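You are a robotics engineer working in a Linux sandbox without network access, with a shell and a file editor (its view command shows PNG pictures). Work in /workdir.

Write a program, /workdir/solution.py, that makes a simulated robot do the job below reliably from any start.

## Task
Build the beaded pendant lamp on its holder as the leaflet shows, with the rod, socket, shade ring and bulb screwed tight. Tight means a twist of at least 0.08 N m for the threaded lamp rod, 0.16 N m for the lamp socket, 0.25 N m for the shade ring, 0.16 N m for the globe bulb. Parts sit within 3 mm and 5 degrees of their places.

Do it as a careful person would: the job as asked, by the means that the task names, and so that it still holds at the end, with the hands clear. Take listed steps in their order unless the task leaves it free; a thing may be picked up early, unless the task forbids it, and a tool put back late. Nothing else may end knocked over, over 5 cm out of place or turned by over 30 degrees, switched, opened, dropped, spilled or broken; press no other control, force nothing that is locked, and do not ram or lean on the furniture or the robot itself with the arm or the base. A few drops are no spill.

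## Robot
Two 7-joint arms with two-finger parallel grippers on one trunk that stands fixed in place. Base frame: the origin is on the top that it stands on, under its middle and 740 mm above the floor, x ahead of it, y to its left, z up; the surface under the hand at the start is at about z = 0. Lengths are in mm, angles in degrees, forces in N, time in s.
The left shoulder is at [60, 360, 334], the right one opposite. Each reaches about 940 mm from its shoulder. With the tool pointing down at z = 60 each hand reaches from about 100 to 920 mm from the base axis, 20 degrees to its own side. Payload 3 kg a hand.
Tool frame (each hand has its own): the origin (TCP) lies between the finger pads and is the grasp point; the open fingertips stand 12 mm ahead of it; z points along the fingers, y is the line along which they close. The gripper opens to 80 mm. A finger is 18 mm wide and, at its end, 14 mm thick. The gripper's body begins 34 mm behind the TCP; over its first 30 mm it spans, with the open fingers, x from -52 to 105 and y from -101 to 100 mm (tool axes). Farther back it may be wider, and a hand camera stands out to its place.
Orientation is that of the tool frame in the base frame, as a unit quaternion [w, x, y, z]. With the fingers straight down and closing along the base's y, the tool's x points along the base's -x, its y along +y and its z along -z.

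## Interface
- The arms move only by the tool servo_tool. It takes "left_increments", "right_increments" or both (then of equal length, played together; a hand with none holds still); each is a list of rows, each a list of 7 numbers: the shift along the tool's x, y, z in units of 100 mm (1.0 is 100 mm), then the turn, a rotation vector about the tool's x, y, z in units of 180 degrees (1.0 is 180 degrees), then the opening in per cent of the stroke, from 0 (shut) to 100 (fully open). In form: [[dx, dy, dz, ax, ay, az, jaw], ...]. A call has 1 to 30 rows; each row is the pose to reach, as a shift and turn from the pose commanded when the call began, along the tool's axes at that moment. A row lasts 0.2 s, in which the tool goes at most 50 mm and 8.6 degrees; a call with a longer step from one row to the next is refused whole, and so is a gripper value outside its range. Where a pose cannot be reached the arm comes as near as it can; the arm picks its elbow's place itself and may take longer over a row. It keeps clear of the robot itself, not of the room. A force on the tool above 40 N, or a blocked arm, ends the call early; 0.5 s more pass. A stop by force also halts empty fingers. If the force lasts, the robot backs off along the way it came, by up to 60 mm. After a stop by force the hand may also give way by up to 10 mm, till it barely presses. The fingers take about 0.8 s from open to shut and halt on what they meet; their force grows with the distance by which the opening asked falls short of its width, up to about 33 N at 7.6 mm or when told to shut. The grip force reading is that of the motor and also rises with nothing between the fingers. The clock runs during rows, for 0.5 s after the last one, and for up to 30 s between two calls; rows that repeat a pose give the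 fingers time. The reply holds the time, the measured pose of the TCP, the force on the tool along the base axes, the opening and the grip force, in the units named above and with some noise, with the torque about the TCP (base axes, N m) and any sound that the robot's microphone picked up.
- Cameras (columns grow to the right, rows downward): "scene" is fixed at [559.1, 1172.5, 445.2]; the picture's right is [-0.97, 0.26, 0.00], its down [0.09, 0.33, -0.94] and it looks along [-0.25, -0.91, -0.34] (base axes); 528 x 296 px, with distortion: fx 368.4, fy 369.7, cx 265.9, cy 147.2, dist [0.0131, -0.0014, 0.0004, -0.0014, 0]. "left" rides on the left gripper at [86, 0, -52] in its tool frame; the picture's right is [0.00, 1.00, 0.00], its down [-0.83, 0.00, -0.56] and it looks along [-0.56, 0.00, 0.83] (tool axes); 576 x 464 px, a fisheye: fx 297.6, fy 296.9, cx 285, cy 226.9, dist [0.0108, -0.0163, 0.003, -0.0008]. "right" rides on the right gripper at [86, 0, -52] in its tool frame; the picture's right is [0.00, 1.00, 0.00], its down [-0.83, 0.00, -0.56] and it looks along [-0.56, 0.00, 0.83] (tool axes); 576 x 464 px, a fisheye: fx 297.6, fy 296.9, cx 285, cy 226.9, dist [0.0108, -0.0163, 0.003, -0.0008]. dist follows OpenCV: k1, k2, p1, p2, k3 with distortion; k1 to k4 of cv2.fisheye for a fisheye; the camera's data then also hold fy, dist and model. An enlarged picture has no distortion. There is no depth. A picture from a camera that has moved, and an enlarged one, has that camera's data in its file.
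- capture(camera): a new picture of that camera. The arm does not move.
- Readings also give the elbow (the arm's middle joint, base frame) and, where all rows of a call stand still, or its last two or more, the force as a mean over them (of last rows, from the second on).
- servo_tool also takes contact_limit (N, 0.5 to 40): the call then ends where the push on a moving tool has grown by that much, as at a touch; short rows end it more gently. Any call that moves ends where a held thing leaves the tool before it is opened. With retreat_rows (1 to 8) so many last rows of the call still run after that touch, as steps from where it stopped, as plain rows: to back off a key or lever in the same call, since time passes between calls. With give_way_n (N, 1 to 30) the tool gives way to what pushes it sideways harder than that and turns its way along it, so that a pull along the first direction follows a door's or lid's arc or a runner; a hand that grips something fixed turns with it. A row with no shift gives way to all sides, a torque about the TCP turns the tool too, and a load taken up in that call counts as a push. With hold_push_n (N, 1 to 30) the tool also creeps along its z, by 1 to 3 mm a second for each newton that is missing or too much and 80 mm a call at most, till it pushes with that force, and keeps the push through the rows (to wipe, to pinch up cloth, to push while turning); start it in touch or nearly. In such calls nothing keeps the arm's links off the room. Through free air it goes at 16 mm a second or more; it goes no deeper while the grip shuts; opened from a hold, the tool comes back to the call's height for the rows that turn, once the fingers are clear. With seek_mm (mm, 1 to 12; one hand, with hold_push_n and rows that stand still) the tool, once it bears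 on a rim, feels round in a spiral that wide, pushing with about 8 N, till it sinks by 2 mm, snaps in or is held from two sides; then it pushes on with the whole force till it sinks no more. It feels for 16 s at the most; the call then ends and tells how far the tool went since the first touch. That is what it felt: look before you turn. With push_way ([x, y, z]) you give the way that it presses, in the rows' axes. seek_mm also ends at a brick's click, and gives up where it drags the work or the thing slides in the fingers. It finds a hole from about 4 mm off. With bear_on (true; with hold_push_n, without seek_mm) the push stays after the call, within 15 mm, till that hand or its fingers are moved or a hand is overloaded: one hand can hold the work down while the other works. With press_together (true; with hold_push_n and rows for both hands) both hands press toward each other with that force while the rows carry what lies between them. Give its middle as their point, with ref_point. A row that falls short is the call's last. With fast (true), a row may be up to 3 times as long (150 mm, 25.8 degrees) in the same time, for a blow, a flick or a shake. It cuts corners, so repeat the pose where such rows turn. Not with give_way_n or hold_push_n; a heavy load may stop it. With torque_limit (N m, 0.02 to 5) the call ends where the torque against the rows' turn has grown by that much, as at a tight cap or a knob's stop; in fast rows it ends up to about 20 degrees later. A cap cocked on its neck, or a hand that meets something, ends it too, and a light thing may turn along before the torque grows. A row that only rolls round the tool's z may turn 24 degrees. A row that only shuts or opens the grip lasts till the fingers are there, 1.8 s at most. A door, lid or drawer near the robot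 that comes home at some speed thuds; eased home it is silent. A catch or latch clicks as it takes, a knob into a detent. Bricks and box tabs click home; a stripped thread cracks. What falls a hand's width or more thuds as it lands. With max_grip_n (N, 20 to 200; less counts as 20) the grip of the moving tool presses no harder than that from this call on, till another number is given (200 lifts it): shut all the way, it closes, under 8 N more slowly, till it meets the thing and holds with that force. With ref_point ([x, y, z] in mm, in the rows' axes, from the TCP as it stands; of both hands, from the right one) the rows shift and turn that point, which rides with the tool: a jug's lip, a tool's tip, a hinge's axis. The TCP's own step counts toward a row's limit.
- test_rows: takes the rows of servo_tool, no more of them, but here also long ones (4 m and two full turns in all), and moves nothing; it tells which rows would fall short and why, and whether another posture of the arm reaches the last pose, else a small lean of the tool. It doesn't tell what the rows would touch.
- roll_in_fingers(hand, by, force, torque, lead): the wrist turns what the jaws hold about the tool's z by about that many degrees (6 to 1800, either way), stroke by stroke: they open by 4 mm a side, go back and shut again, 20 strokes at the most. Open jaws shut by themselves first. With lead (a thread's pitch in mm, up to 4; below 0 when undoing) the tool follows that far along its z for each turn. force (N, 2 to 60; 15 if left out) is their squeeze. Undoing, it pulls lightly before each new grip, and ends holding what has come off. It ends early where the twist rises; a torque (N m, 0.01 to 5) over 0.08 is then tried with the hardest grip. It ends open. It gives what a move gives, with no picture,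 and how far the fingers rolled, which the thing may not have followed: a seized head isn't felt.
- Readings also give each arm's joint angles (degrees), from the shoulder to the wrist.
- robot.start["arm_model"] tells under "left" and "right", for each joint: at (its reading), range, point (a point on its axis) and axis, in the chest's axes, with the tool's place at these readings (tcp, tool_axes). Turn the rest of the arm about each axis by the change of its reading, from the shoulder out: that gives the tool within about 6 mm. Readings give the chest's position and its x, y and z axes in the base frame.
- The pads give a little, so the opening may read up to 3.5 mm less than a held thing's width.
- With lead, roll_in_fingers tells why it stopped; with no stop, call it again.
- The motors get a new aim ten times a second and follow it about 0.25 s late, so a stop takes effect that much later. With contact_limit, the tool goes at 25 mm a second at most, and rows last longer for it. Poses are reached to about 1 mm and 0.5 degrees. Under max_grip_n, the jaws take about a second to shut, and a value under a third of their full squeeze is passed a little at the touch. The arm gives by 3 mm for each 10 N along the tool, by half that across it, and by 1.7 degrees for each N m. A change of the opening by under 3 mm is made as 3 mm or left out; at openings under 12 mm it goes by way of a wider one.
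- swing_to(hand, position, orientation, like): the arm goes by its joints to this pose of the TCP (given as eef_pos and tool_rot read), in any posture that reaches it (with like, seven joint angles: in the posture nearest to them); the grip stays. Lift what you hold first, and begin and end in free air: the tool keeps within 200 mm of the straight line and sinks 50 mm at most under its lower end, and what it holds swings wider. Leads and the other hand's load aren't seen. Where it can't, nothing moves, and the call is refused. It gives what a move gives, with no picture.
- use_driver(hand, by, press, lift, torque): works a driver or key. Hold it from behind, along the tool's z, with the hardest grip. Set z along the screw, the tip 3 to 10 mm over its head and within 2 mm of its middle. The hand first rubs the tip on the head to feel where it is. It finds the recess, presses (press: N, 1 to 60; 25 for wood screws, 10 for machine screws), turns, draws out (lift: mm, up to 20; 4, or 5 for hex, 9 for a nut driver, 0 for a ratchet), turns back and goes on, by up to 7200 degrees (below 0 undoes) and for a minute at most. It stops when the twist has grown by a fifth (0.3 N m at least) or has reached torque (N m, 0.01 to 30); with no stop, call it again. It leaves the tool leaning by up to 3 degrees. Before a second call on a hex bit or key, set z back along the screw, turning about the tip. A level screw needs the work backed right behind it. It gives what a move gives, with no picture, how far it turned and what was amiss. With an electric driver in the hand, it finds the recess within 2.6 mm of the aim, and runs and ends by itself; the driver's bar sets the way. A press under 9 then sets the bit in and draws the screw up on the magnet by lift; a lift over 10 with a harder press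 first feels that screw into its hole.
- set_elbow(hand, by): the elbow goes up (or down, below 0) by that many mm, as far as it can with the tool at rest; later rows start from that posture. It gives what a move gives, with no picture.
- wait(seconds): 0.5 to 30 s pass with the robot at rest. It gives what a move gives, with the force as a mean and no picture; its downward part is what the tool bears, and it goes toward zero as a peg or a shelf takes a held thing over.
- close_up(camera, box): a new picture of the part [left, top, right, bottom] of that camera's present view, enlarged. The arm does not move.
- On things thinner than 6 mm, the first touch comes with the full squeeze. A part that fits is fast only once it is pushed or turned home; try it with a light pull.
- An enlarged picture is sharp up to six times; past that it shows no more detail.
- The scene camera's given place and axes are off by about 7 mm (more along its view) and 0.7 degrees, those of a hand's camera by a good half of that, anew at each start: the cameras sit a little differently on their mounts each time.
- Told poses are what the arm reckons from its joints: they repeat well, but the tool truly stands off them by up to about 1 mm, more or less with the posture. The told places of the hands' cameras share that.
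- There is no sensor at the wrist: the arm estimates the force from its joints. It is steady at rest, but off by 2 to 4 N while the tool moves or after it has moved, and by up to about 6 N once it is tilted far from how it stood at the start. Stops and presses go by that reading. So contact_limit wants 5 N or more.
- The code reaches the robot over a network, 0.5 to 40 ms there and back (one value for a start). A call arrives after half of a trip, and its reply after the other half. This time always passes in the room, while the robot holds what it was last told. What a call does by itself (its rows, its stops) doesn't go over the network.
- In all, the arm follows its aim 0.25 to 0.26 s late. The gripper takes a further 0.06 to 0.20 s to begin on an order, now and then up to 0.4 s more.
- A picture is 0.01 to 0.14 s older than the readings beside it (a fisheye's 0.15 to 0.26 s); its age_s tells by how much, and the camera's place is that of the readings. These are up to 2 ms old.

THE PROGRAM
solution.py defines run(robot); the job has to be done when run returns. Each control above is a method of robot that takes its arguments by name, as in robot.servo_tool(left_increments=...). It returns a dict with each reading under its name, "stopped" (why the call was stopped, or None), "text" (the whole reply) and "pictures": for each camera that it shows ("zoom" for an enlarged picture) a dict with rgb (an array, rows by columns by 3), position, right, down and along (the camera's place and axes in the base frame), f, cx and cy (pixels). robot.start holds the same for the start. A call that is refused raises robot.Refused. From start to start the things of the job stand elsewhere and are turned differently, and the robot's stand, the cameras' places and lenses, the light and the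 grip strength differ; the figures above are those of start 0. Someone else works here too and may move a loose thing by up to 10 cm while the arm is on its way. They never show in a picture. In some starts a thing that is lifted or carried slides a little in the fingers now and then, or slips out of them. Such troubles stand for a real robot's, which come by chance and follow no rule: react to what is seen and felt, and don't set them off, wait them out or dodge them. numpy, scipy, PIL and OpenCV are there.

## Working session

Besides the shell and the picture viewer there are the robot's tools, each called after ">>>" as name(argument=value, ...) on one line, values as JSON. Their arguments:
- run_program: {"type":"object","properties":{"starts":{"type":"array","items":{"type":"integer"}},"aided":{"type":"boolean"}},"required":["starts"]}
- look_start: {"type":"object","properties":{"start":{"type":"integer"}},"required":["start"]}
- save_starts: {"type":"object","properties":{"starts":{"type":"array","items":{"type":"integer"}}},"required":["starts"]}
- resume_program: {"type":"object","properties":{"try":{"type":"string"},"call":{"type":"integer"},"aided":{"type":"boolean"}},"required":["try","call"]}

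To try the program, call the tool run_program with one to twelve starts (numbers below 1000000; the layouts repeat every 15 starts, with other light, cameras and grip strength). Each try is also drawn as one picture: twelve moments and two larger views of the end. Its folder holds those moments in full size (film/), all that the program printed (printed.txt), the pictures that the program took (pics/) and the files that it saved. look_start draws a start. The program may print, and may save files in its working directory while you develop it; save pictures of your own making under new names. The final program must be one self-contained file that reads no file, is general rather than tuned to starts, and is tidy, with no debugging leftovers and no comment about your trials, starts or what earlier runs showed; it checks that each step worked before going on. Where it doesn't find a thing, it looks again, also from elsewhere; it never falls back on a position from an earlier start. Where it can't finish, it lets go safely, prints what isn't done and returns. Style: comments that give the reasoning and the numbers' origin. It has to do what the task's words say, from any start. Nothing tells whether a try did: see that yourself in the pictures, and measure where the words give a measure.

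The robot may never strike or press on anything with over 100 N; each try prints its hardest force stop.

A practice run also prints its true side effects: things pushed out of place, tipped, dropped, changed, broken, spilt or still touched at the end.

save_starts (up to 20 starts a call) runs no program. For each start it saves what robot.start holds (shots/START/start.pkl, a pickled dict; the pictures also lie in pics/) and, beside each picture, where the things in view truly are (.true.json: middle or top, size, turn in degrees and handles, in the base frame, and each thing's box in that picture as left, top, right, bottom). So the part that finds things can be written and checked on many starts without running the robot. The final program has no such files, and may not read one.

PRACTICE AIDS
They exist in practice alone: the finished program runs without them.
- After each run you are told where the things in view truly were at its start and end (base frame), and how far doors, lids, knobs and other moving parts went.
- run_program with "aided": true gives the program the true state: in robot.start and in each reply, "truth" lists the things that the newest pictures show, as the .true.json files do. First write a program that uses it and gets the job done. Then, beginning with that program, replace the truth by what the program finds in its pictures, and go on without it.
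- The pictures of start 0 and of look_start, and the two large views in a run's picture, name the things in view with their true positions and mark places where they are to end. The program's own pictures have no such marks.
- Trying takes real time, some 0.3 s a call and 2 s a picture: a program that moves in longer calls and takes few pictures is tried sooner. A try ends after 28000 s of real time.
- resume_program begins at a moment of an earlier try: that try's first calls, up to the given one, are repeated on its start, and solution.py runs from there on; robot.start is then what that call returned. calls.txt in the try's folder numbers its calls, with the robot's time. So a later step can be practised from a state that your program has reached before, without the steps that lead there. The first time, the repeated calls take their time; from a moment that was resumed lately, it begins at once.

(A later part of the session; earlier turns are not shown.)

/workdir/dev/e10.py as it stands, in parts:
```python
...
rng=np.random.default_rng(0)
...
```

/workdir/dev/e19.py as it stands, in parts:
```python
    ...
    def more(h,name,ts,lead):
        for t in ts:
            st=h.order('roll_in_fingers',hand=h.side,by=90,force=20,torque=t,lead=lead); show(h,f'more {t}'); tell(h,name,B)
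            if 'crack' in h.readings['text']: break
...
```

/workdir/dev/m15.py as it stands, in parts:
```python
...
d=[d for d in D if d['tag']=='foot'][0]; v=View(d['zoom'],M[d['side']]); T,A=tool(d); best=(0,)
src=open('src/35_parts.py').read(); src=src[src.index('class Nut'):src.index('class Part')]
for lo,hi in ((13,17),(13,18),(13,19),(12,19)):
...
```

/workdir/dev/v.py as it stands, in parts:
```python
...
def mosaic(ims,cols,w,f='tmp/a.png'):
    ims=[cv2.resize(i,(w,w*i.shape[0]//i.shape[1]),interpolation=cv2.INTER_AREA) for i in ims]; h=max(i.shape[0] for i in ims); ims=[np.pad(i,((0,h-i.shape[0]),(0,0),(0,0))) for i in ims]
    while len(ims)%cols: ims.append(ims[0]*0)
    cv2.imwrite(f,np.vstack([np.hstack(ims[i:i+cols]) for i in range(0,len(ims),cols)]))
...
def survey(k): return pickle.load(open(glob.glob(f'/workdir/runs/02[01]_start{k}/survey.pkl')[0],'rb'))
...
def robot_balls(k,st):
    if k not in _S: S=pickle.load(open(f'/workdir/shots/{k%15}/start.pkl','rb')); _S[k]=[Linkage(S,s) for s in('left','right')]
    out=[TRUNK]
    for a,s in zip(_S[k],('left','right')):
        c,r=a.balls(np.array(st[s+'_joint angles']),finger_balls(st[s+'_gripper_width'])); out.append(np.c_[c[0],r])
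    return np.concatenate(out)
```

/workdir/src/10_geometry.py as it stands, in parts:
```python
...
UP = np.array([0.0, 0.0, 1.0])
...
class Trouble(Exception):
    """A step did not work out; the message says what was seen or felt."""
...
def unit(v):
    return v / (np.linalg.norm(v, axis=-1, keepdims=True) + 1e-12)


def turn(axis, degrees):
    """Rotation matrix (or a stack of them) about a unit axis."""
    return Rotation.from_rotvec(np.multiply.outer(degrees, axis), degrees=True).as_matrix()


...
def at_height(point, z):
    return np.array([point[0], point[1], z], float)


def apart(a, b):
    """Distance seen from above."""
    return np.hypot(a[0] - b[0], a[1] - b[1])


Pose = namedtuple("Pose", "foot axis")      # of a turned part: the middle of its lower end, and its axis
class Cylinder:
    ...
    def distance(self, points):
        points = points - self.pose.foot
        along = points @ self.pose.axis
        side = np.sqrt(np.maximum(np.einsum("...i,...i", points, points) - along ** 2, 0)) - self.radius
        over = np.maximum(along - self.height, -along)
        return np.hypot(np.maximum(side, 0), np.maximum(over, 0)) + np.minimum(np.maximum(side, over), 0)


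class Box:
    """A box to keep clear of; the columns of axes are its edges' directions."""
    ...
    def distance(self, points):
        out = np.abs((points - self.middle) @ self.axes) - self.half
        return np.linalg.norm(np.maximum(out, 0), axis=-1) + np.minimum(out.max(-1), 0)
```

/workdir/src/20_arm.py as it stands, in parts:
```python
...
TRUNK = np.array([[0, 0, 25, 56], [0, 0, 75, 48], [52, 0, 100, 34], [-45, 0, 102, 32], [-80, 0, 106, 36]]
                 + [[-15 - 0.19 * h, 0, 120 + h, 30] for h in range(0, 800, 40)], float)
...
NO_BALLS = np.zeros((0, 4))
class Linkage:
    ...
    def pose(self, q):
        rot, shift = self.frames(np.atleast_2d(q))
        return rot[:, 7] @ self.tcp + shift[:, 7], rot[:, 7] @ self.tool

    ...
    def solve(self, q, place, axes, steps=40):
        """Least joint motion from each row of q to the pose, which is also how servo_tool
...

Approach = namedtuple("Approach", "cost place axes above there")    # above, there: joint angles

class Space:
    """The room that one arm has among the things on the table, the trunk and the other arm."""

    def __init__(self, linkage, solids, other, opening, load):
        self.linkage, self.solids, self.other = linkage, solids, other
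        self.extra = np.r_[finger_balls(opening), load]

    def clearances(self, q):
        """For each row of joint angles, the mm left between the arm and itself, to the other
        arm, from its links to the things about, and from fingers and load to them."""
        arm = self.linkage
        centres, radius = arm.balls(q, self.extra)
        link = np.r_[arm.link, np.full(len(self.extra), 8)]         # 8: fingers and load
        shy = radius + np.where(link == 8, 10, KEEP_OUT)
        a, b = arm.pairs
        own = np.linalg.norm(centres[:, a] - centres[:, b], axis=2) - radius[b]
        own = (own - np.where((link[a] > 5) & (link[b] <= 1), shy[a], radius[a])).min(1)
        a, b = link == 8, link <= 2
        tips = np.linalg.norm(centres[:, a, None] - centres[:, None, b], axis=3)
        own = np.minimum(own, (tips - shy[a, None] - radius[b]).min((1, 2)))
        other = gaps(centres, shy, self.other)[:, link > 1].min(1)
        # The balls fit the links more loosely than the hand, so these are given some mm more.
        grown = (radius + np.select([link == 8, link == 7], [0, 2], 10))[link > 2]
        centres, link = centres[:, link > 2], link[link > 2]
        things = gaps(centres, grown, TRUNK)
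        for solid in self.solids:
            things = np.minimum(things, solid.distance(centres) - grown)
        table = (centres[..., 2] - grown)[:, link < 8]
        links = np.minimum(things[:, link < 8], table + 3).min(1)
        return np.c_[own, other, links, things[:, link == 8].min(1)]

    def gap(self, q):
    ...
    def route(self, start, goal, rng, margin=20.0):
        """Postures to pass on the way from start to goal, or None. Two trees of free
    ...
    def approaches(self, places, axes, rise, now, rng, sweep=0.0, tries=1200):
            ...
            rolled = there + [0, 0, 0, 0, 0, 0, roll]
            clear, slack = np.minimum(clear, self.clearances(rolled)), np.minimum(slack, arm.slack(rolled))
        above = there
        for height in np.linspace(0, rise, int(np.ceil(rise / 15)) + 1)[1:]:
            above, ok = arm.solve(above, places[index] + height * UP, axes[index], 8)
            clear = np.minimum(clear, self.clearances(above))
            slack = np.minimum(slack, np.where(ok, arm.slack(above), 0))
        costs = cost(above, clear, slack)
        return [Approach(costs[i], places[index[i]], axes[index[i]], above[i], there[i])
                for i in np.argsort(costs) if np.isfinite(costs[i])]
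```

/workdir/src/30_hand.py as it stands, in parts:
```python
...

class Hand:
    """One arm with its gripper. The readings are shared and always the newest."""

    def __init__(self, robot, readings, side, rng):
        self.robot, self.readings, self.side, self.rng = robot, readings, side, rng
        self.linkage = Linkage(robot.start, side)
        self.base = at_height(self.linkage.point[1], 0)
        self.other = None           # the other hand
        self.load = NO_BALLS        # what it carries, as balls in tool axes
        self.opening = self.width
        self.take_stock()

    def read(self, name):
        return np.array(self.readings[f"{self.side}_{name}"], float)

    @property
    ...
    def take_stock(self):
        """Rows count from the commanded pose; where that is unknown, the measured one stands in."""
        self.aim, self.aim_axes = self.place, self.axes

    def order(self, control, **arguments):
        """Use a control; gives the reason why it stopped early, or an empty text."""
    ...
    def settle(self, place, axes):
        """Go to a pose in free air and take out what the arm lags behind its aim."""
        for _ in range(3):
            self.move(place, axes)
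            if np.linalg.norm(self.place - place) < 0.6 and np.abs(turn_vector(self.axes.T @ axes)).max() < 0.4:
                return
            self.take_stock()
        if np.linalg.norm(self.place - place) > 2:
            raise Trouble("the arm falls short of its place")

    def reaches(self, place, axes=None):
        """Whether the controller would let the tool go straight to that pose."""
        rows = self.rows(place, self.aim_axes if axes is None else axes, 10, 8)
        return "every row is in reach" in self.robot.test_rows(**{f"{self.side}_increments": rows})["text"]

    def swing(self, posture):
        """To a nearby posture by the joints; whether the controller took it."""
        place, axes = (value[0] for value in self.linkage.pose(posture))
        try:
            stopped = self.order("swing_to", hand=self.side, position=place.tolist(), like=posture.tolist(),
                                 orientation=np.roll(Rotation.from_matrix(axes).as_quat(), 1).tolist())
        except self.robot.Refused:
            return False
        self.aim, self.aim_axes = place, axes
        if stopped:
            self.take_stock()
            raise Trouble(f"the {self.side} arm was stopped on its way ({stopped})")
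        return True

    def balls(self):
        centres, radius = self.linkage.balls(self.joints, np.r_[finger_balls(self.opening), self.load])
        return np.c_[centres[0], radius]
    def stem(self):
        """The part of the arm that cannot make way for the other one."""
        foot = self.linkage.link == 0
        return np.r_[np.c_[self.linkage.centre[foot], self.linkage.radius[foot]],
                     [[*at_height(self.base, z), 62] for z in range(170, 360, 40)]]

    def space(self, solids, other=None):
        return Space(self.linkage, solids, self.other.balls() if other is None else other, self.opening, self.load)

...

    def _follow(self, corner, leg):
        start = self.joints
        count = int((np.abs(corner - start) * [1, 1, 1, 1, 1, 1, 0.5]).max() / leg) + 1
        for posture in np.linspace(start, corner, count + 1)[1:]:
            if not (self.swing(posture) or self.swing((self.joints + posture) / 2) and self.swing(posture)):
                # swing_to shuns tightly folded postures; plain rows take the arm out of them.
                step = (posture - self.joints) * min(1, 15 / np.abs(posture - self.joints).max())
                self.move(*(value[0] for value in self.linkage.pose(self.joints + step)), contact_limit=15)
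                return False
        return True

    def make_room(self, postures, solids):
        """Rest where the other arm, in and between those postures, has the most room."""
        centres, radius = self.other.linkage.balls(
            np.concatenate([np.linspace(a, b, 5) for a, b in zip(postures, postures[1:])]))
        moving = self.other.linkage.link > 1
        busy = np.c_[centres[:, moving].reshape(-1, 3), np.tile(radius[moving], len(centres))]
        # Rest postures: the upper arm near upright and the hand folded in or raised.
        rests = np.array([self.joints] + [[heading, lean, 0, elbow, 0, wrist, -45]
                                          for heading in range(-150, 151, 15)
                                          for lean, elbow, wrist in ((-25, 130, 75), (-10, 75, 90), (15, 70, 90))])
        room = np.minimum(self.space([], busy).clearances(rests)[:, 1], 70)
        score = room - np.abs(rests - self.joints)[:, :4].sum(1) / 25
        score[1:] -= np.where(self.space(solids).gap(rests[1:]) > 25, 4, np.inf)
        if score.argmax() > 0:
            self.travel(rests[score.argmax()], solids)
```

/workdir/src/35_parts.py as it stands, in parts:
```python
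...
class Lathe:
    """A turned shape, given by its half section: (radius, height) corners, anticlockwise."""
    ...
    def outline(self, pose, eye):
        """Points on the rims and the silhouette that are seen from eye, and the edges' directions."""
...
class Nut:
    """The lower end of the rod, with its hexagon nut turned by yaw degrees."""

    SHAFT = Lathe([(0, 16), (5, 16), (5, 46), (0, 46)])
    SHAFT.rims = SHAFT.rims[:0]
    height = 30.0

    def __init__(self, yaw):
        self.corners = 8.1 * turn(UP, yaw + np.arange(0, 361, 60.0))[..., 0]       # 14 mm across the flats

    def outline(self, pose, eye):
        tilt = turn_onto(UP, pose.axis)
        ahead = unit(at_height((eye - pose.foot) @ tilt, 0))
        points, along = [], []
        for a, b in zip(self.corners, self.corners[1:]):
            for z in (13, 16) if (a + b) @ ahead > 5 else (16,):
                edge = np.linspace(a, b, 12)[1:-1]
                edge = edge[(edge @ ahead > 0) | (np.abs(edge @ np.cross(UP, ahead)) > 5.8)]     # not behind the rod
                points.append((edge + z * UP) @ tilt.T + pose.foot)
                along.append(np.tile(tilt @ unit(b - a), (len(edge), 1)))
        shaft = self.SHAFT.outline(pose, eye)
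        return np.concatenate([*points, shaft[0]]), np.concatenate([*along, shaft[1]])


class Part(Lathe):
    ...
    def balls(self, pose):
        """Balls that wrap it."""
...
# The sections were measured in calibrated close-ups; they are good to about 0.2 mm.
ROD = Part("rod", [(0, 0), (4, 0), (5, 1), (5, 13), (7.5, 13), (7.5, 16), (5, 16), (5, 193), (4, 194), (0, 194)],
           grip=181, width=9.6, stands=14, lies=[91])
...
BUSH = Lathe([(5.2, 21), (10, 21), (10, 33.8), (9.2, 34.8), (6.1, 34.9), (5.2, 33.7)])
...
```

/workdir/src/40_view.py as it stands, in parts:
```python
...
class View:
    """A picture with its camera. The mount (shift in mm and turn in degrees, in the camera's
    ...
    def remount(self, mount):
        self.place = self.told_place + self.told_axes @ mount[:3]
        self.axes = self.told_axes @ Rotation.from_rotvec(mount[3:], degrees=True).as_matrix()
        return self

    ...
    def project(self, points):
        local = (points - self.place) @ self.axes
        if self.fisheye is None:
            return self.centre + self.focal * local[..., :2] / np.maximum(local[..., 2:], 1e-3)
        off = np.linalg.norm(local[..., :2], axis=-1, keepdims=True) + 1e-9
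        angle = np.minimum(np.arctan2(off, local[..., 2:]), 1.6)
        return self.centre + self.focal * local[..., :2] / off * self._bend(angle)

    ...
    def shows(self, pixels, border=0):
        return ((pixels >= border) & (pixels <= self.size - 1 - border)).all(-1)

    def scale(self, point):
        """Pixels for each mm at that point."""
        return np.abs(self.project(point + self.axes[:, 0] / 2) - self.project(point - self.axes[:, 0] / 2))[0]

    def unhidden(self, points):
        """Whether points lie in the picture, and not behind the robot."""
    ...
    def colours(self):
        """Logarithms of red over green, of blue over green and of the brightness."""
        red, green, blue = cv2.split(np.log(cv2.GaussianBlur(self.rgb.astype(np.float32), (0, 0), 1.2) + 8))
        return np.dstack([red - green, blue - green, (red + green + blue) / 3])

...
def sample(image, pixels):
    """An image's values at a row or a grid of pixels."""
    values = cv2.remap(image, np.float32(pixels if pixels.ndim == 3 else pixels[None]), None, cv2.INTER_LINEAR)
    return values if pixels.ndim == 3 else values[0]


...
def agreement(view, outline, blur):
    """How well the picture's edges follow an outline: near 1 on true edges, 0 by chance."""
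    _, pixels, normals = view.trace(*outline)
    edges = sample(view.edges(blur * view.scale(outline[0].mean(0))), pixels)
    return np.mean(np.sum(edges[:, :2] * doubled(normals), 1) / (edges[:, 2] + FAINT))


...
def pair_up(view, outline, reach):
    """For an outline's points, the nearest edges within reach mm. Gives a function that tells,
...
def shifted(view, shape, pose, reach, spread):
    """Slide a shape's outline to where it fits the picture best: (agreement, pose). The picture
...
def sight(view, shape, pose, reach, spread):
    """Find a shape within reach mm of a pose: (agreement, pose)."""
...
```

View /workdir/tmp/a.png

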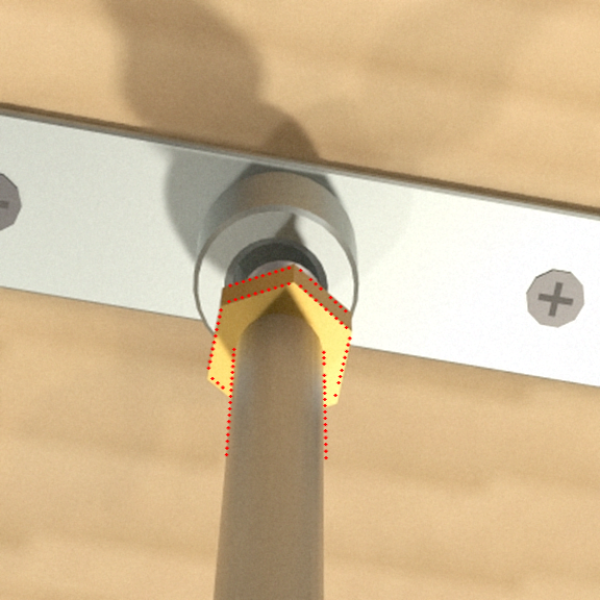

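```bash
cd /workdir && python - <<'EOF'
p='src/35_parts.py'; s=open(p).read()
s=s.replace('(13, 16) if','(13, 18) if').replace('else (16,)','else (18,)').replace("SHAFT = Lathe([(0, 16), (5, 16), (5, 46), (0, 46)])","SHAFT = Lathe([(0, 18), (5, 18), (5, 46), (0, 46)])")
s=s.replace("8.1 * turn(UP, yaw + np.arange(0, 361, 60.0))[..., 0]       # 14 mm across the flats","8.5 * turn(UP, yaw + np.arange(0, 361, 60.0))[..., 0]")
s=s.replace("(7.5, 13), (7.5, 16), (5, 16)","(8, 13), (8, 18), (5, 18)")
open(p,'w').write(s)

p='src/20_arm.py'; s=open(p).read()
s=s.replace('''Approach = namedtuple("Approach", "cost place axes above there")    # above, there: joint angles''','''# A way to come straight down from start to place; above and there are the joint angles at both.
Approach = namedtuple("Approach", "cost start place axes above there")''')
s=s.replace('''    """The room that one arm has among the things on the table, the trunk and the other arm."""

    def __init__(self, linkage, solids, other, opening, load):
        self.linkage, self.solids, self.other = linkage, solids, other
''','''    """The room that one arm has among the things on the table, the trunk and the other arm.
    The work is what fingers and load may touch, though the rest of the arm may not."""

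    def __init__(self, linkage, solids, other, opening, load, work=()):
        self.linkage, self.solids, self.other, self.work = linkage, solids, other, work
''')
s=s.replace('''        table = (centres[..., 2] - grown)[:, link < 8]
        links = np.minimum(things[:, link < 8], table + 3).min(1)
        return np.c_[own, other, links, things[:, link == 8].min(1)]
''','''        tips = things[:, link == 8].min(1)
        for solid in self.work:
            things = np.minimum(things, solid.distance(centres) - grown)
        links = np.minimum(things, centres[..., 2] - grown + 3)[:, link < 8].min(1)
        return np.c_[own, other, links, tips]
''')
s=s.replace('''        return [Approach(costs[i], places[index[i]], axes[index[i]], above[i], there[i])
''','''        return [Approach(costs[i], places[index[i]] + rise * UP, places[index[i]], axes[index[i]], above[i], there[i])
''')
s=s.replace('''        arm = self.linkage
        index = rng.integers''','''        arm = self.linkage
        if not len(axes):
            return []
        index = rng.integers''')
open(p,'w').write(s)

p='src/30_hand.py'; s=open(p).read()
s=s.replace('''        self.opening = self.width
        self.take_stock()
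''','''        self.opening = self.width
        self.mount = np.zeros(6)    # how its camera truly sits, see View
        self.top_colour = None      # how the bare top looks to it
        self.take_stock()
''')
a=s.index('    def space(self'); b=s.index('    def _follow')
s=s[:a]+'''    def space(self, solids):
        return Space(self.linkage, solids, self.other.balls(), self.opening, self.load)

    def approaches(self, places, axes, rise, solids, work=(), opening=None, load=NO_BALLS, sweep=0.0):
        """Ways down onto one of these poses, given that the other arm makes room."""
        space = Space(self.linkage, solids, self.other.stem(), self.opening if opening is None else opening, load, work)
        return space.approaches(places, axes, rise, self.joints, self.rng, sweep)

    def come_to(self, approaches, solids):
        """Go to the start of the best approach that works out, and give that approach."""
        for way in approaches[:60:6]:
            self.other.make_room([self.joints, way.above, way.there], solids)
            if self.travel(way.above, solids) and self.settle(way.start, way.axes) and self.reaches(way.place):
                return way
        raise Trouble(f"the {self.side} arm finds no way there")

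    def travel(self, posture, solids):
        """Round the solids to a posture, in legs short enough that swing_to keeps to the plan;
        whether it got there."""
        space = self.space(solids + [TABLE])
        for leg in (60, 30, 30, 30, 15, 15, 15, 15):
            way = space.route(self.joints, posture, self.rng)
            if not way or all(self._follow(corner, leg) for corner in way):
                return bool(way)
        return False

'''+s[b:]
s=s.replace('''        """Go to a pose in free air and take out what the arm lags behind its aim."""''','''        """Go to a pose in free air and take out what the arm lags behind its aim; whether it is there."""''')
s=s.replace('''                return
            self.take_stock()
        if np.linalg.norm(self.place - place) > 2:
            raise Trouble("the arm falls short of its place")
''','''                return True
            self.take_stock()
        return np.linalg.norm(self.place - place) < 2
''')
s=s.replace("room = np.minimum(self.space([], busy).clearances(rests)[:, 1], 70)","room = np.minimum(Space(self.linkage, [], busy, self.opening, self.load).clearances(rests)[:, 1], 70)")
s+='''
    def _view(self, picture):
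        return View(picture, self.mount, np.r_[TRUNK, self.balls(), self.other.balls()])

    def look(self):
        self.order("wait", seconds=0.5)     # a picture is up to 0.26 s older than its pose
        return self._view(self.robot.capture(camera=self.side)["pictures"][self.side])

    def enlarge(self, view, point, size):
        """A close-up of what lies within size mm of a point, if that shows more than the view."""
        half = max(40, size * view.scale(point))        # past that a close-up gets no sharper
        if half > 150:
            return view
        middle = np.clip(view.project(point), half, view.size - half)
        box = np.r_[middle - half, middle + half].astype(int).tolist()
        return self._view(self.robot.close_up(camera=self.side, box=box)["pictures"]["zoom"])

    def look_at(self, shape, pose, reach):
        """A close-up that holds the shape, if that is within reach mm of the pose."""
        size = np.hypot(shape.radius, shape.height / 2) + reach + 4
        return self.enlarge(self.look(), pose.foot + pose.axis * shape.height / 2, size)
'''
s=s.replace('''class Hand:
''','''TABLE = Box([0, 0, -500], np.eye(3), [4000, 4000, 1000])


class Hand:
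''')
open(p,'w').write(s)
EOF
cat > src/45_holder.py <<'EOF'


# ---------------------------------------------------------------- the holder as a gauge for the cameras

def holder_outline(eye):
    """Board, strap, screw heads and bush, in the holder's own axes (x along the strap)."""
    points, along = ([part] for part in BUSH.outline(Pose(np.zeros(3), UP), eye))
    for corner in ([80, 80, 18], [48, 11, 21]):
        corners = np.array([[1, 1, 1], [-1, 1, 1], [-1, -1, 1], [1, -1, 1]]) * corner
        for a, b in zip(corners, np.roll(corners, 1, 0)):
            points.append(np.linspace(a, b, int(np.abs(b - a).max() / 4))[1:-1])
            along.append(np.tile(unit(b - a), (len(points[-1]), 1)))
    out = turn(UP, np.arange(0, 360, 20.0))[..., 0]
    for screw in [(x, y, 18.5) for x in (-68, 68) for y in (-68, 68)] + [(-36, 0, 21.5), (36, 0, 21.5)]:
        points.append(screw + 3.6 * out)
        along.append(np.cross(UP, out))
    return np.concatenate(points), np.concatenate(along)


def calibrate(views, place, yaw):
    """Find how a camera sits, and the holder's place and yaw, so that all its views of the holder
    agree: (agreement, place, yaw, mount). The views are left with that mount."""
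    def unpack(x):
        for view in views:
            view.remount(x[4:])
        return turn(UP, yaw + x[3]), place + x[:3]

    x = np.zeros(10)
    spread = [10, 10, 0.3, 5, 3, 3, 7, 0.4, 0.4, 0.4]       # the last six: the camera's stated errors
    for reach in (12, 10, 8, 6, 4, 2.5, 1.5, 1, 1):
        axes, origin = unpack(x)
        own = [holder_outline((view.place - origin) @ axes) for view in views]
        outlines = [(points @ axes.T + origin, along @ axes.T) for points, along in own]
        pairs = [pair_up(view, outline, reach) for view, outline in zip(views, outlines)]

        def misses(x):
            axes, origin = unpack(x)
            return np.concatenate([miss(points @ axes.T + origin) for miss, (points, _) in zip(pairs, own)])

        x = solve(misses, x, spread, reach / 2)
    origin = unpack(x)[1]
    score = np.median([agreement(view, outline, 0.5) for view, outline in zip(views, outlines)])
    return score, at_height(origin, 0), yaw + x[3], x[4:]
EOF
cat > src/46_fixtures.py <<'EOF'


# ---------------------------------------------------------------- the table seen from above

CELL = 5.0
PLAN = np.stack(np.meshgrid(np.arange(-400, 1000, CELL), np.arange(-900, 900, CELL), 0.0, indexing="ij"), -1)[:, :, 0]


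def ramp(values, low, high):
    return np.clip((values - low) / (high - low), 0, 1)


def top_colour(view):
    """The colour of the bare top, which the robot's feet stand on."""
    near = PLAN[(np.abs(PLAN[..., 0] - 150) < 80) & (np.abs(PLAN[..., 1]) < 300)]
    near = near[view.unhidden(near)]
    return np.median(sample(view.colours(), view.project(near)), 0)


def materials(view, top):
    """For each pixel, how much it looks like the bare top, like wood and like paper.
    Shadows shift the top's colour by up to 0.08 and darken it by 0.5; things differ by more."""
    change = view.colours() - top
    bare = 1 - ramp(np.linalg.norm(change / [0.09, 0.09, 0.7], axis=2), 0.8, 1.2)
    wood = ramp(change[..., 0] - change[..., 1], 0.28, 0.42)
    paper = (1 - bare) * (1 - wood) * ramp(change[..., 2], 0.1, 0.45)
    return np.float32(np.dstack([bare, wood, paper]))


def mean_materials(looks, points):
    """The materials at points, as a mean over the views that show them (0 where none does).
    looks holds views with their materials."""
    seen = [view.unhidden(points)[..., None] for view, _ in looks]
    total = sum(sample(image, view.project(points)) * ok for (view, image), ok in zip(looks, seen))
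    return np.float32(total / np.maximum(sum(seen), 1))


def patch(xs, ys, z, weights):
    """Marks on a level grid: x, y, z and shares of the weights for (bare, wood, paper)."""
    return [(x, y, z, *np.array(weights) / (len(xs) * len(ys))) for x in xs for y in ys]


def wooden(half_x, half_y, z):
    """Marks for a wooden thing: wood just inside its outline and the bare top outside."""
    marks = []
    for out, weights in ((-7, (0, 1 / 4, 0)), (14, (1 / 4, -1 / 2, 0))):
        xs, ys = np.linspace(-1, 1, 7) * (half_x + out), np.linspace(-1, 1, 7) * (half_y + out)
        marks += patch(xs, ys[[0, -1]], z, weights) + patch(xs[[0, -1]], ys, z, weights)
    return marks


# The holder is a board 160 mm square with a steel strap along its x.
HOLDER_MARKS = (wooden(80, 80, 18) + patch([-40, -25, 25, 40], [0], 18, (0, -0.1, 0))
                + patch([0], [-40, -25, 25, 40], 18, (0, 0.1, 0)))
# The block is 130 x 50 mm; along its x it holds the bulb at -24 and the rod at 34.
BLOCK_MARKS = wooden(65, 25, 26)
BULB_HOLE, ROD_HOLE = -24.0, 34.0
# The leaflet is a sheet of 420 x 297 mm that leans back on a prop; its origin is its foot edge.
LEAN = 27.0
LEAFLET_MARKS = (patch([8], np.linspace(-195, 195, 11), 15, (0, 0, 0.25))
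                 + patch([-8], np.linspace(-195, 195, 11), 0, (0.25, 0, 0))
                 + [mark for z in (40, 120, 200, 250) for x in [z * np.tan(np.radians(LEAN))]
                    for mark in patch([x], [-200, -100, 0, 100, 200], z, (0, 0, 0.125))
                    + patch([x], [-222, 222], z, (0, 0, -0.1))])


def best_place(looks, marks, yaws):
    """Where on the top, and how turned, a thing's marks fit best: (score, place, yaw)."""
    marks = np.array(marks)
    levels = {z: np.pad(mean_materials(looks, PLAN + z * UP), ((60, 60), (60, 60), (0, 0))) for z in set(marks[:, 2])}
    layers = [levels[mark[2]] @ np.float32(mark[3:]) for mark in marks]
    best = (-np.inf, None, None)
    for yaw in yaws:
        cells = np.round(marks[:, :3] @ turn(UP, yaw).T / CELL).astype(int) + 60
        score = sum(layer[x:x + PLAN.shape[0], y:y + PLAN.shape[1]] for layer, (x, y, _) in zip(layers, cells))
        if score.max() > best[0]:
            best = (score.max(), PLAN.reshape(-1, 3)[score.argmax()], yaw)
    return best


def block_round(looks, bulb):
    """The block that a bulb stands in: (score, middle, axes)."""
    marks, axes = np.array(BLOCK_MARKS), turn(UP, np.arange(0, 360, 2.0))
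    middles = at_height(bulb, 0) - BULB_HOLE * axes[:, :, 0]
    points = middles[:, None] + marks[:, :3] @ axes.transpose(0, 2, 1)
    scores = ndimage.gaussian_filter1d((mean_materials(looks, points) * marks[:, 3:]).sum((1, 2)), 2, mode="wrap")
    return scores.max(), middles[scores.argmax()], axes[scores.argmax()]


def table_top(looks):
    """Which cells lie on the table: those within the hull of its larger bare stretches."""
    bare = ndimage.binary_opening(mean_materials(looks, PLAN)[..., 0] > 0.4, iterations=3)
    labels = ndimage.label(bare)[0]
    sizes = np.bincount(labels[bare])
    hull = cv2.convexHull(cv2.findNonZero(np.uint8(bare & (sizes[labels] > sizes.max() / 20))))
    return cv2.fillConvexPoly(np.zeros(bare.shape, np.uint8), hull, 1) > 0
EOF
cat > dev/t6.py <<'EOF'
exec(open('dev/v.py').read())
ims=[]
for k in range(15):
    D=survey(k)[:int(sys.argv[1])]; top={}; looks=[]; t0=time.time()
    for d in D:
        v=View(d['full'],np.zeros(6),robot_balls(k,d['st'])); 
        if d['side'] not in top: top[d['side']]=top_colour(v)
        looks.append((v,materials(v,top[d['side']])))
    T={t['name']:t for d in D for t in d['truth']}; lf=T['leaflet']; foot=np.array(lf['centre'])+turn(UP,lf['yaw']+90)@[-96.5,0,0]
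    ro,bu=(np.array(T[n]['centre']) for n in('threaded lamp rod','globe bulb'))
    a=best_place(looks,HOLDER_MARKS,np.arange(0,180,2)); b=block_round(looks,bu); c=best_place(looks,LEAFLET_MARKS,np.arange(-180,180,2))
    m=mean_materials(looks,PLAN); tt=table_top(looks); im=np.uint8(255*m*(0.4+0.6*tt[...,None])); im[tt&~ndimage.binary_erosion(tt)]=255; ims.append(im)
    print(k,'holder %.2f'%a[0],a[1][:2],a[2],'block %.2f'%b[0],(b[1]+34*b[2][:,0]-ro)[:2],'leaf %.2f'%c[0],(c[1]-foot)[:2],c[2]-lf['yaw']-90,round(time.time()-t0,1))
mosaic(ims,5,400)
EOF
python dev/t6.py 4
```

```text
0 holder 0.88 [195. 240.] 48 block 0.47 [ 0.72 -0.71] leaf 0.72 [-13.97  -1.42] 0.0 1.2
1 holder 1.08 [265.  15.] 88 block 0.58 [-2.02 -0.04] leaf 0.85 [ -5.51 -12.32] 1.0 1.2
2 holder 0.96 [270.  15.] 88 block 0.45 [ 52.13 -32.57] leaf 0.82 [  2.49 -11.32] 1.0 1.1
3 holder 0.86 [195. 235.] 44 block 0.47 [ 4.7  -5.29] leaf 0.68 [-7.97 -2.42] 0.0 1.1
4 holder 0.98 [265.  15.] 90 block 0.59 [-2.02 -0.04] leaf 0.81 [-3.44 -6.43] 0.0 1.1
5 holder 0.99 [265.  15.] 88 block 0.46 [-6.06 -0.32] leaf 0.78 [-4.97 -9.24] 0.0 1.1
6 holder 1.01 [270.  15.] 88 block 0.53 [-4.05 -0.14] leaf 0.84 [0.13 0.41] -1.0 1.1
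7 holder 1.02 [270.  20.] 92 block 0.67 [0. 0.] leaf 0.79 [ -2.51 -15.32] 1.0 1.1
8 holder 1.02 [265.  10.] 92 block 0.61 [-4.05 -0.14] leaf 0.87 [ -6.56 -14.37] 2.0 1.1
9 holder 1.03 [265.  15.] 92 block 0.47 [-6.06 -0.32] leaf 0.87 [-3.63 -8.05] 3.0 1.1
10 holder 1.07 [260.  15.] 88 block 0.60 [-8.07 -0.56] leaf 0.82 [ -8.51 -12.32] 1.0 1.1
11 holder 1.01 [270. -85.] 88 block 0.61 [-2.02 -0.04] leaf 0.83 [-8.56 -3.37] 0.0 1.1
12 holder 0.98 [265.  15.] 92 block 0.54 [-6.06 -0.32] leaf 0.80 [-5.74 -5.73] 2.0 1.1
13 holder 0.93 [265.  15.] 92 block 0.67 [-4.05 -0.14] leaf 0.78 [-2.63 -4.05] -1.0 1.1
14 holder 1.03 [265.  15.] 88 block 0.65 [-4.05 -0.14] leaf 0.82 [-5.87 -5.41] 1.0 1.1
```

View /workdir/tmp/a.png

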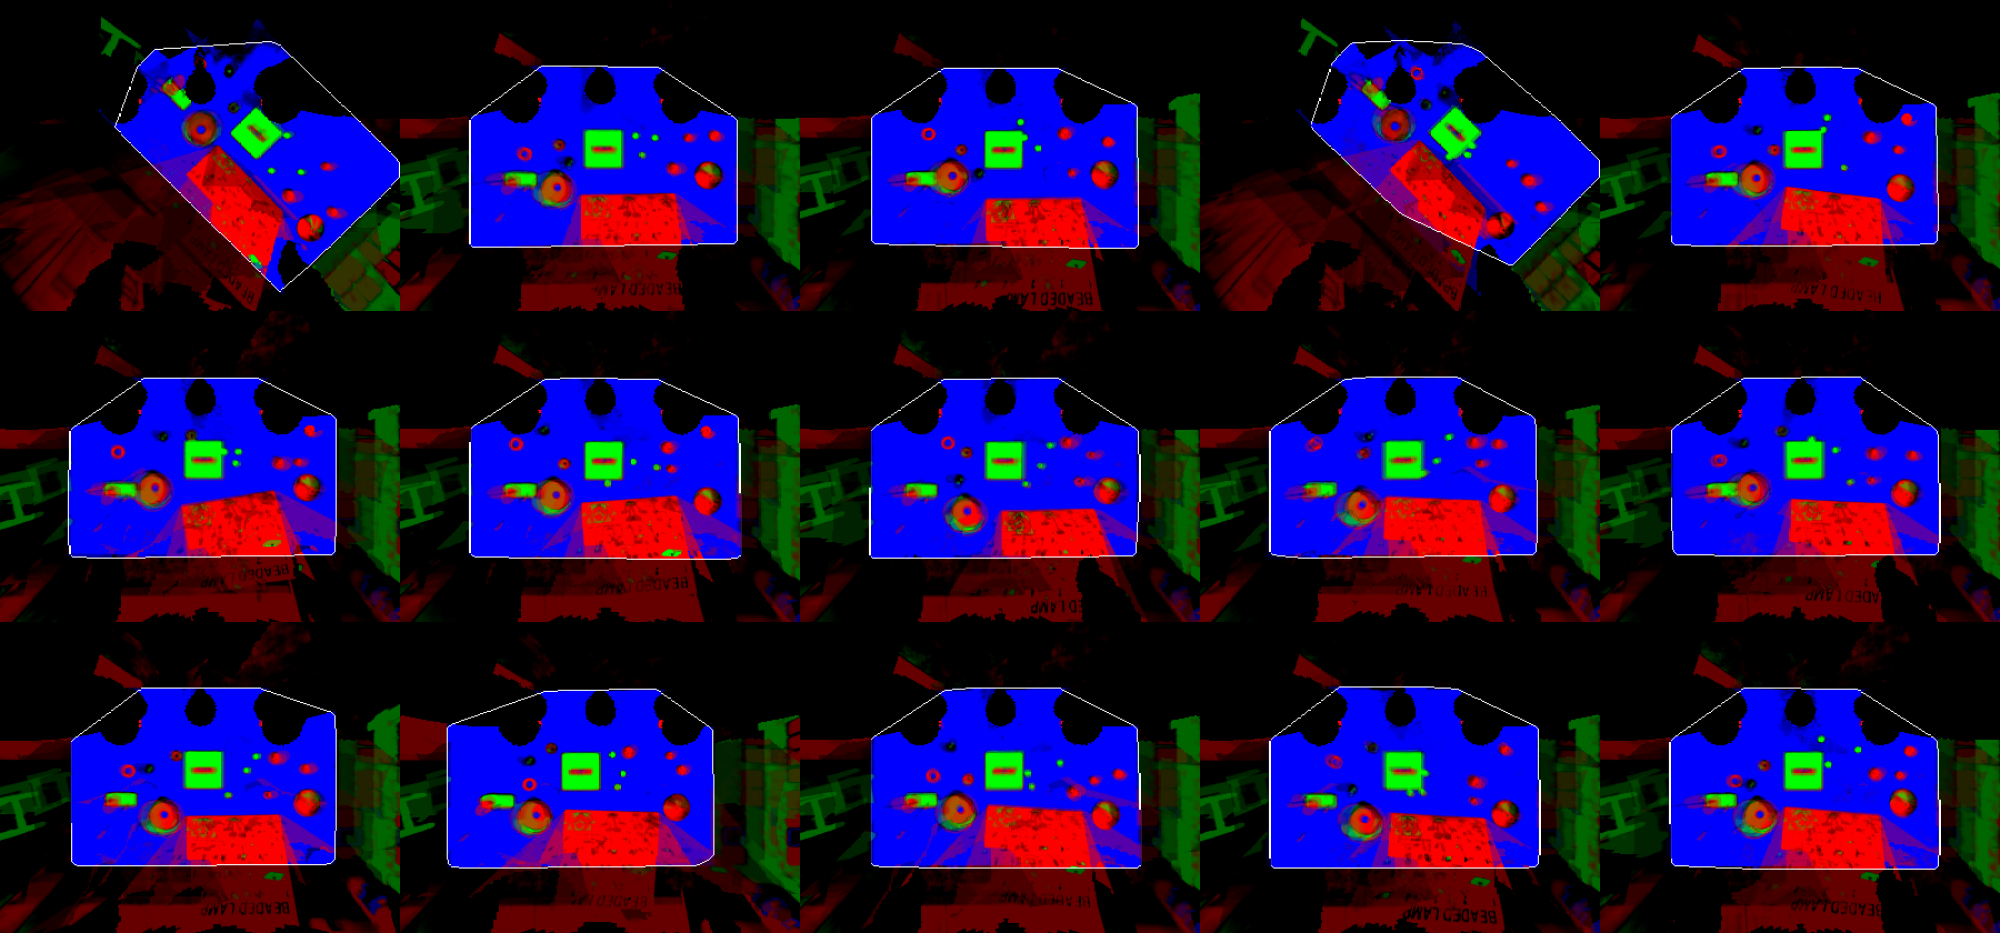

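```bash
cd /workdir && cat > dev/t8.py <<'EOF'
exec(open('dev/v.py').read())
for k in range(15):
    D=survey(k); T={t['name']:t for d in D for t in d['truth']}; ro,bu=(np.array(T[n]['centre']) for n in('threaded lamp rod','globe bulb'))
    for i,d in enumerate(D):
        vs=[('F',View(d['full'],np.zeros(6)))]+[('Z',View(z,np.zeros(6))) for t,z in d['zooms'] if 'rod' in t['name']]
        for tag,v in vs:
            if apart(v.place,bu)>400 or not v.shows(v.project(at_height(ro,208)),5): continue
            t0=time.time()
            b=sight(v,BULB,Pose(at_height(bu,6),UP),10,(8,2,.1))[1]
            c=[shifted(v,ROD,Pose(at_height(b.foot,14)+58*turn(UP,y)[:,0],UP),6,(4,.5,.1)) for y in range(0,360,8)]; c.sort(key=lambda c:-c[0])
            r=[(round(a,2),round(s,2),int(apart(p.foot,ro))) for s,q in c[:5] for a,p in [sight(v,ROD,q,2,(4,1,.1))]]
            print(k,i,tag,np.array(r).tolist(),round(time.time()-t0,1))
EOF
python dev/t8.py
```

```text
0 1 F [[0.49, 0.5199999809265137, 9.0], [0.51, 0.5099999904632568, 12.0], [0.52, 0.49000000953674316, 10.0], [0.48, 0.4399999976158142, 9.0], [0.36, 0.36000001430511475, 42.0]] 0.4
0 1 Z [[0.66, 0.6700000166893005, 10.0], [0.65, 0.6600000262260437, 8.0], [0.59, 0.6200000047683716, 7.0], [0.66, 0.5099999904632568, 10.0], [0.44, 0.4099999964237213, 19.0]] 0.5
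0 2 F [[0.44, 0.5299999713897705, 5.0], [0.53, 0.5199999809265137, 4.0], [0.39, 0.5, 52.0], [0.47, 0.4399999976158142, 50.0], [0.46, 0.36000001430511475, 50.0]] 0.4
0 3 F [[0.62, 0.6700000166893005, 6.0], [0.61, 0.6200000047683716, 6.0], [0.35, 0.3799999952316284, 39.0], [0.35, 0.3499999940395355, 39.0], [0.28, 0.3199999928474426, 10.0]] 0.4
1 1 F [[0.67, 0.7300000190734863, 4.0], [0.68, 0.5, 4.0], [0.65, 0.4699999988079071, 4.0], [0.25, 0.3100000023841858, 60.0], [0.21, 0.2800000011920929, 15.0]] 0.4
1 1 Z [[0.59, 0.5899999737739563, 3.0], [0.59, 0.3499999940395355, 3.0], [0.21, 0.28999999165534973, 61.0], [0.16, 0.25999999046325684, 15.0], [0.12, 0.2199999988079071, 57.0]] 0.5
1 2 F [[0.61, 0.6100000143051147, 8.0], [0.62, 0.5400000214576721, 8.0], [0.63, 0.4699999988079071, 9.0], [0.38, 0.4099999964237213, 33.0], [0.39, 0.3799999952316284, 66.0]] 0.4
2 1 F [[0.56, 0.7200000286102295, 1.0], [0.63, 0.5099999904632568, 1.0], [0.21, 0.3700000047683716, 58.0], [0.23, 0.36000001430511475, 9.0], [0.17, 0.25999999046325684, 57.0]] 0.4
2 1 Z [[0.57, 0.6600000262260437, 0.0], [0.57, 0.5, 0.0], [0.09, 0.23999999463558197, 8.0], [0.27, 0.23999999463558197, 61.0], [0.09, 0.2199999988079071, 80.0]] 0.4
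2 2 F [[0.58, 0.6200000047683716, 6.0], [0.58, 0.5699999928474426, 6.0], [0.49, 0.5299999713897705, 9.0], [0.26, 0.3400000035762787, 78.0], [0.51, 0.33000001311302185, 10.0]] 0.4
3 1 F [[0.53, 0.5600000023841858, 5.0], [0.53, 0.5400000214576721, 5.0], [0.52, 0.5099999904632568, 5.0], [0.46, 0.4699999988079071, 5.0], [0.54, 0.4399999976158142, 5.0]] 0.4
3 1 Z [[0.65, 0.6499999761581421, 4.0], [0.64, 0.6200000047683716, 5.0], [0.53, 0.5600000023841858, 4.0], [0.56, 0.5299999713897705, 7.0], [0.48, 0.4699999988079071, 12.0]] 0.5
3 2 F [[0.65, 0.6100000143051147, 3.0], [0.66, 0.5899999737739563, 3.0], [0.29, 0.4099999964237213, 48.0], [0.29, 0.38999998569488525, 48.0], [0.3, 0.3700000047683716, 47.0]] 0.4
3 3 F [[0.61, 0.6399999856948853, 13.0], [0.61, 0.6100000143051147, 13.0], [0.23, 0.33000001311302185, 41.0], [0.25, 0.3199999928474426, 35.0], [0.25, 0.3199999928474426, 35.0]] 0.4
4 1 F [[0.67, 0.7900000214576721, 2.0], [0.64, 0.6600000262260437, 3.0], [0.32, 0.30000001192092896, 58.0], [0.33, 0.30000001192092896, 59.0], [0.23, 0.28999999165534973, 15.0]] 0.4
4 1 Z [[0.57, 0.6299999952316284, 2.0], [0.58, 0.47999998927116394, 2.0], [0.17, 0.2800000011920929, 15.0], [0.24, 0.25, 60.0], [0.09, 0.2199999988079071, 79.0]] 0.4
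4 2 F [[0.6, 0.6499999761581421, 3.0], [0.61, 0.5600000023841858, 3.0], [0.5, 0.5, 3.0], [0.26, 0.3400000035762787, 68.0], [0.62, 0.33000001311302185, 4.0]] 0.4
5 1 F [[0.68, 0.7699999809265137, 3.0], [0.69, 0.4399999976158142, 3.0], [0.67, 0.4399999976158142, 3.0], [0.23, 0.27000001072883606, 36.0], [0.22, 0.27000001072883606, 16.0]] 0.4
5 1 Z [[0.6, 0.6200000047683716, 3.0], [0.6, 0.3100000023841858, 3.0], [0.16, 0.2199999988079071, 59.0], [0.6, 0.2199999988079071, 3.0], [0.08, 0.1899999976158142, 15.0]] 0.4
5 2 F [[0.6, 0.6200000047683716, 9.0], [0.49, 0.5699999928474426, 26.0], [0.59, 0.5400000214576721, 9.0], [0.46, 0.4000000059604645, 27.0], [0.33, 0.3499999940395355, 64.0]] 0.4
6 1 F [[0.61, 0.6399999856948853, 4.0], [0.69, 0.5, 4.0], [0.58, 0.4300000071525574, 4.0], [0.17, 0.28999999165534973, 58.0], [0.3, 0.27000001072883606, 24.0]] 0.4
6 1 Z [[0.62, 0.6299999952316284, 2.0], [0.61, 0.3799999952316284, 2.0], [0.19, 0.23000000417232513, 59.0], [0.14, 0.2199999988079071, 17.0], [0.15, 0.20999999344348907, 51.0]] 0.4
6 2 F [[0.58, 0.5799999833106995, 6.0], [0.6, 0.550000011920929, 7.0], [0.55, 0.5400000214576721, 4.0], [0.52, 0.4300000071525574, 22.0], [0.26, 0.3799999952316284, 90.0]] 0.4
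7 1 F [[0.64, 0.6899999976158142, 3.0], [0.59, 0.5199999809265137, 3.0], [0.63, 0.49000000953674316, 3.0], [0.2, 0.25999999046325684, 14.0], [0.24, 0.25, 57.0]] 0.4
7 1 Z [[0.6, 0.5400000214576721, 4.0], [0.59, 0.36000001430511475, 4.0], [0.31, 0.28999999165534973, 3.0], [0.22, 0.25999999046325684, 60.0], [0.17, 0.25, 14.0]] 0.4
7 2 F [[0.62, 0.6200000047683716, 10.0], [0.58, 0.5899999737739563, 2.0], [0.62, 0.5899999737739563, 9.0], [0.51, 0.4399999976158142, 20.0], [0.4, 0.41999998688697815, 68.0]] 0.4
8 1 F [[0.6, 0.699999988079071, 6.0], [0.62, 0.4699999988079071, 6.0], [0.59, 0.4399999976158142, 6.0], [0.17, 0.3199999928474426, 41.0], [0.29, 0.23999999463558197, 20.0]] 0.4
8 1 Z [[0.6, 0.5899999737739563, 5.0], [0.6, 0.3499999940395355, 5.0], [0.19, 0.23999999463558197, 18.0], [0.1, 0.20000000298023224, 62.0], [0.14, 0.1899999976158142, 40.0]] 0.4
8 2 F [[0.62, 0.6000000238418579, 5.0], [0.56, 0.5899999737739563, 9.0], [0.61, 0.5799999833106995, 6.0], [0.54, 0.5099999904632568, 17.0], [0.42, 0.36000001430511475, 55.0]] 0.4
9 1 F [[0.61, 0.7599999904632568, 3.0], [0.64, 0.5799999833106995, 4.0], [0.11, 0.25, 40.0], [0.14, 0.23999999463558197, 6.0], [0.19, 0.23000000417232513, 19.0]] 0.4
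9 1 Z [[0.6, 0.6200000047683716, 4.0], [0.57, 0.4399999976158142, 4.0], [0.14, 0.23999999463558197, 17.0], [0.13, 0.20999999344348907, 45.0], [0.25, 0.20999999344348907, 59.0]] 0.4
9 2 F [[0.59, 0.5899999737739563, 7.0], [0.59, 0.5899999737739563, 7.0], [0.48, 0.49000000953674316, 3.0], [0.59, 0.4399999976158142, 7.0], [0.34, 0.3499999940395355, 62.0]] 0.4
10 1 F [[0.64, 0.7400000095367432, 5.0], [0.65, 0.5299999713897705, 5.0], [0.63, 0.30000001192092896, 5.0], [0.26, 0.25999999046325684, 64.0], [0.15, 0.23999999463558197, 19.0]] 0.4
10 1 Z [[0.58, 0.6200000047683716, 5.0], [0.58, 0.47999998927116394, 5.0], [0.21, 0.2199999988079071, 17.0], [0.14, 0.2199999988079071, 24.0], [0.14, 0.20999999344348907, 42.0]] 0.4
10 2 F [[0.58, 0.5899999737739563, 6.0], [0.59, 0.5299999713897705, 7.0], [0.55, 0.5299999713897705, 4.0], [0.34, 0.3499999940395355, 56.0], [0.31, 0.33000001311302185, 66.0]] 0.4
11 1 F [[0.65, 0.6800000071525574, 4.0], [0.69, 0.6100000143051147, 3.0], [0.7, 0.5099999904632568, 2.0], [0.43, 0.46000000834465027, 39.0], [0.4, 0.44999998807907104, 39.0]] 0.4
11 1 Z [[0.65, 0.6700000166893005, 3.0], [0.64, 0.5600000023841858, 3.0], [0.25, 0.2800000011920929, 11.0], [0.23, 0.27000001072883606, 37.0], [0.17, 0.23000000417232513, 49.0]] 0.5
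12 1 F [[0.57, 0.7300000190734863, 8.0], [0.54, 0.5199999809265137, 8.0], [0.24, 0.23999999463558197, 41.0], [0.15, 0.2199999988079071, 19.0], [0.2, 0.20999999344348907, 83.0]] 0.4
12 1 Z [[0.65, 0.6299999952316284, 6.0], [0.65, 0.4399999976158142, 6.0], [0.12, 0.20999999344348907, 62.0], [0.16, 0.20999999344348907, 18.0], [0.13, 0.20999999344348907, 40.0]] 0.4
12 2 F [[0.52, 0.5600000023841858, 7.0], [0.57, 0.550000011920929, 7.0], [0.53, 0.550000011920929, 7.0], [0.35, 0.3199999928474426, 53.0], [0.36, 0.30000001192092896, 53.0]] 0.4
13 1 F [[0.73, 0.7200000286102295, 1.0], [0.73, 0.6600000262260437, 1.0], [0.69, 0.3499999940395355, 1.0], [0.25, 0.3100000023841858, 57.0], [0.13, 0.25999999046325684, 15.0]] 0.4
13 1 Z [[0.61, 0.6600000262260437, 2.0], [0.61, 0.46000000834465027, 2.0], [0.16, 0.27000001072883606, 15.0], [0.26, 0.25, 60.0], [0.16, 0.23000000417232513, 49.0]] 0.4
13 2 F [[0.57, 0.6000000238418579, 4.0], [0.57, 0.5899999737739563, 2.0], [0.53, 0.5299999713897705, 12.0], [0.47, 0.38999998569488525, 20.0], [0.3, 0.3499999940395355, 69.0]] 0.4
14 1 F [[0.59, 0.7099999785423279, 3.0], [0.59, 0.6600000262260437, 1.0], [0.5, 0.33000001311302185, 2.0], [0.25, 0.28999999165534973, 56.0], [0.14, 0.23999999463558197, 20.0]] 0.4
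14 1 Z [[0.62, 0.6100000143051147, 1.0], [0.62, 0.4399999976158142, 1.0], [0.08, 0.23000000417232513, 9.0], [0.08, 0.2199999988079071, 82.0], [0.14, 0.20999999344348907, 47.0]] 0.4
14 2 F [[0.6, 0.6399999856948853, 3.0], [0.6, 0.6299999952316284, 2.0], [0.48, 0.5199999809265137, 11.0], [0.28, 0.3199999928474426, 82.0], [0.31, 0.3100000023841858, 68.0]] 0.4
```

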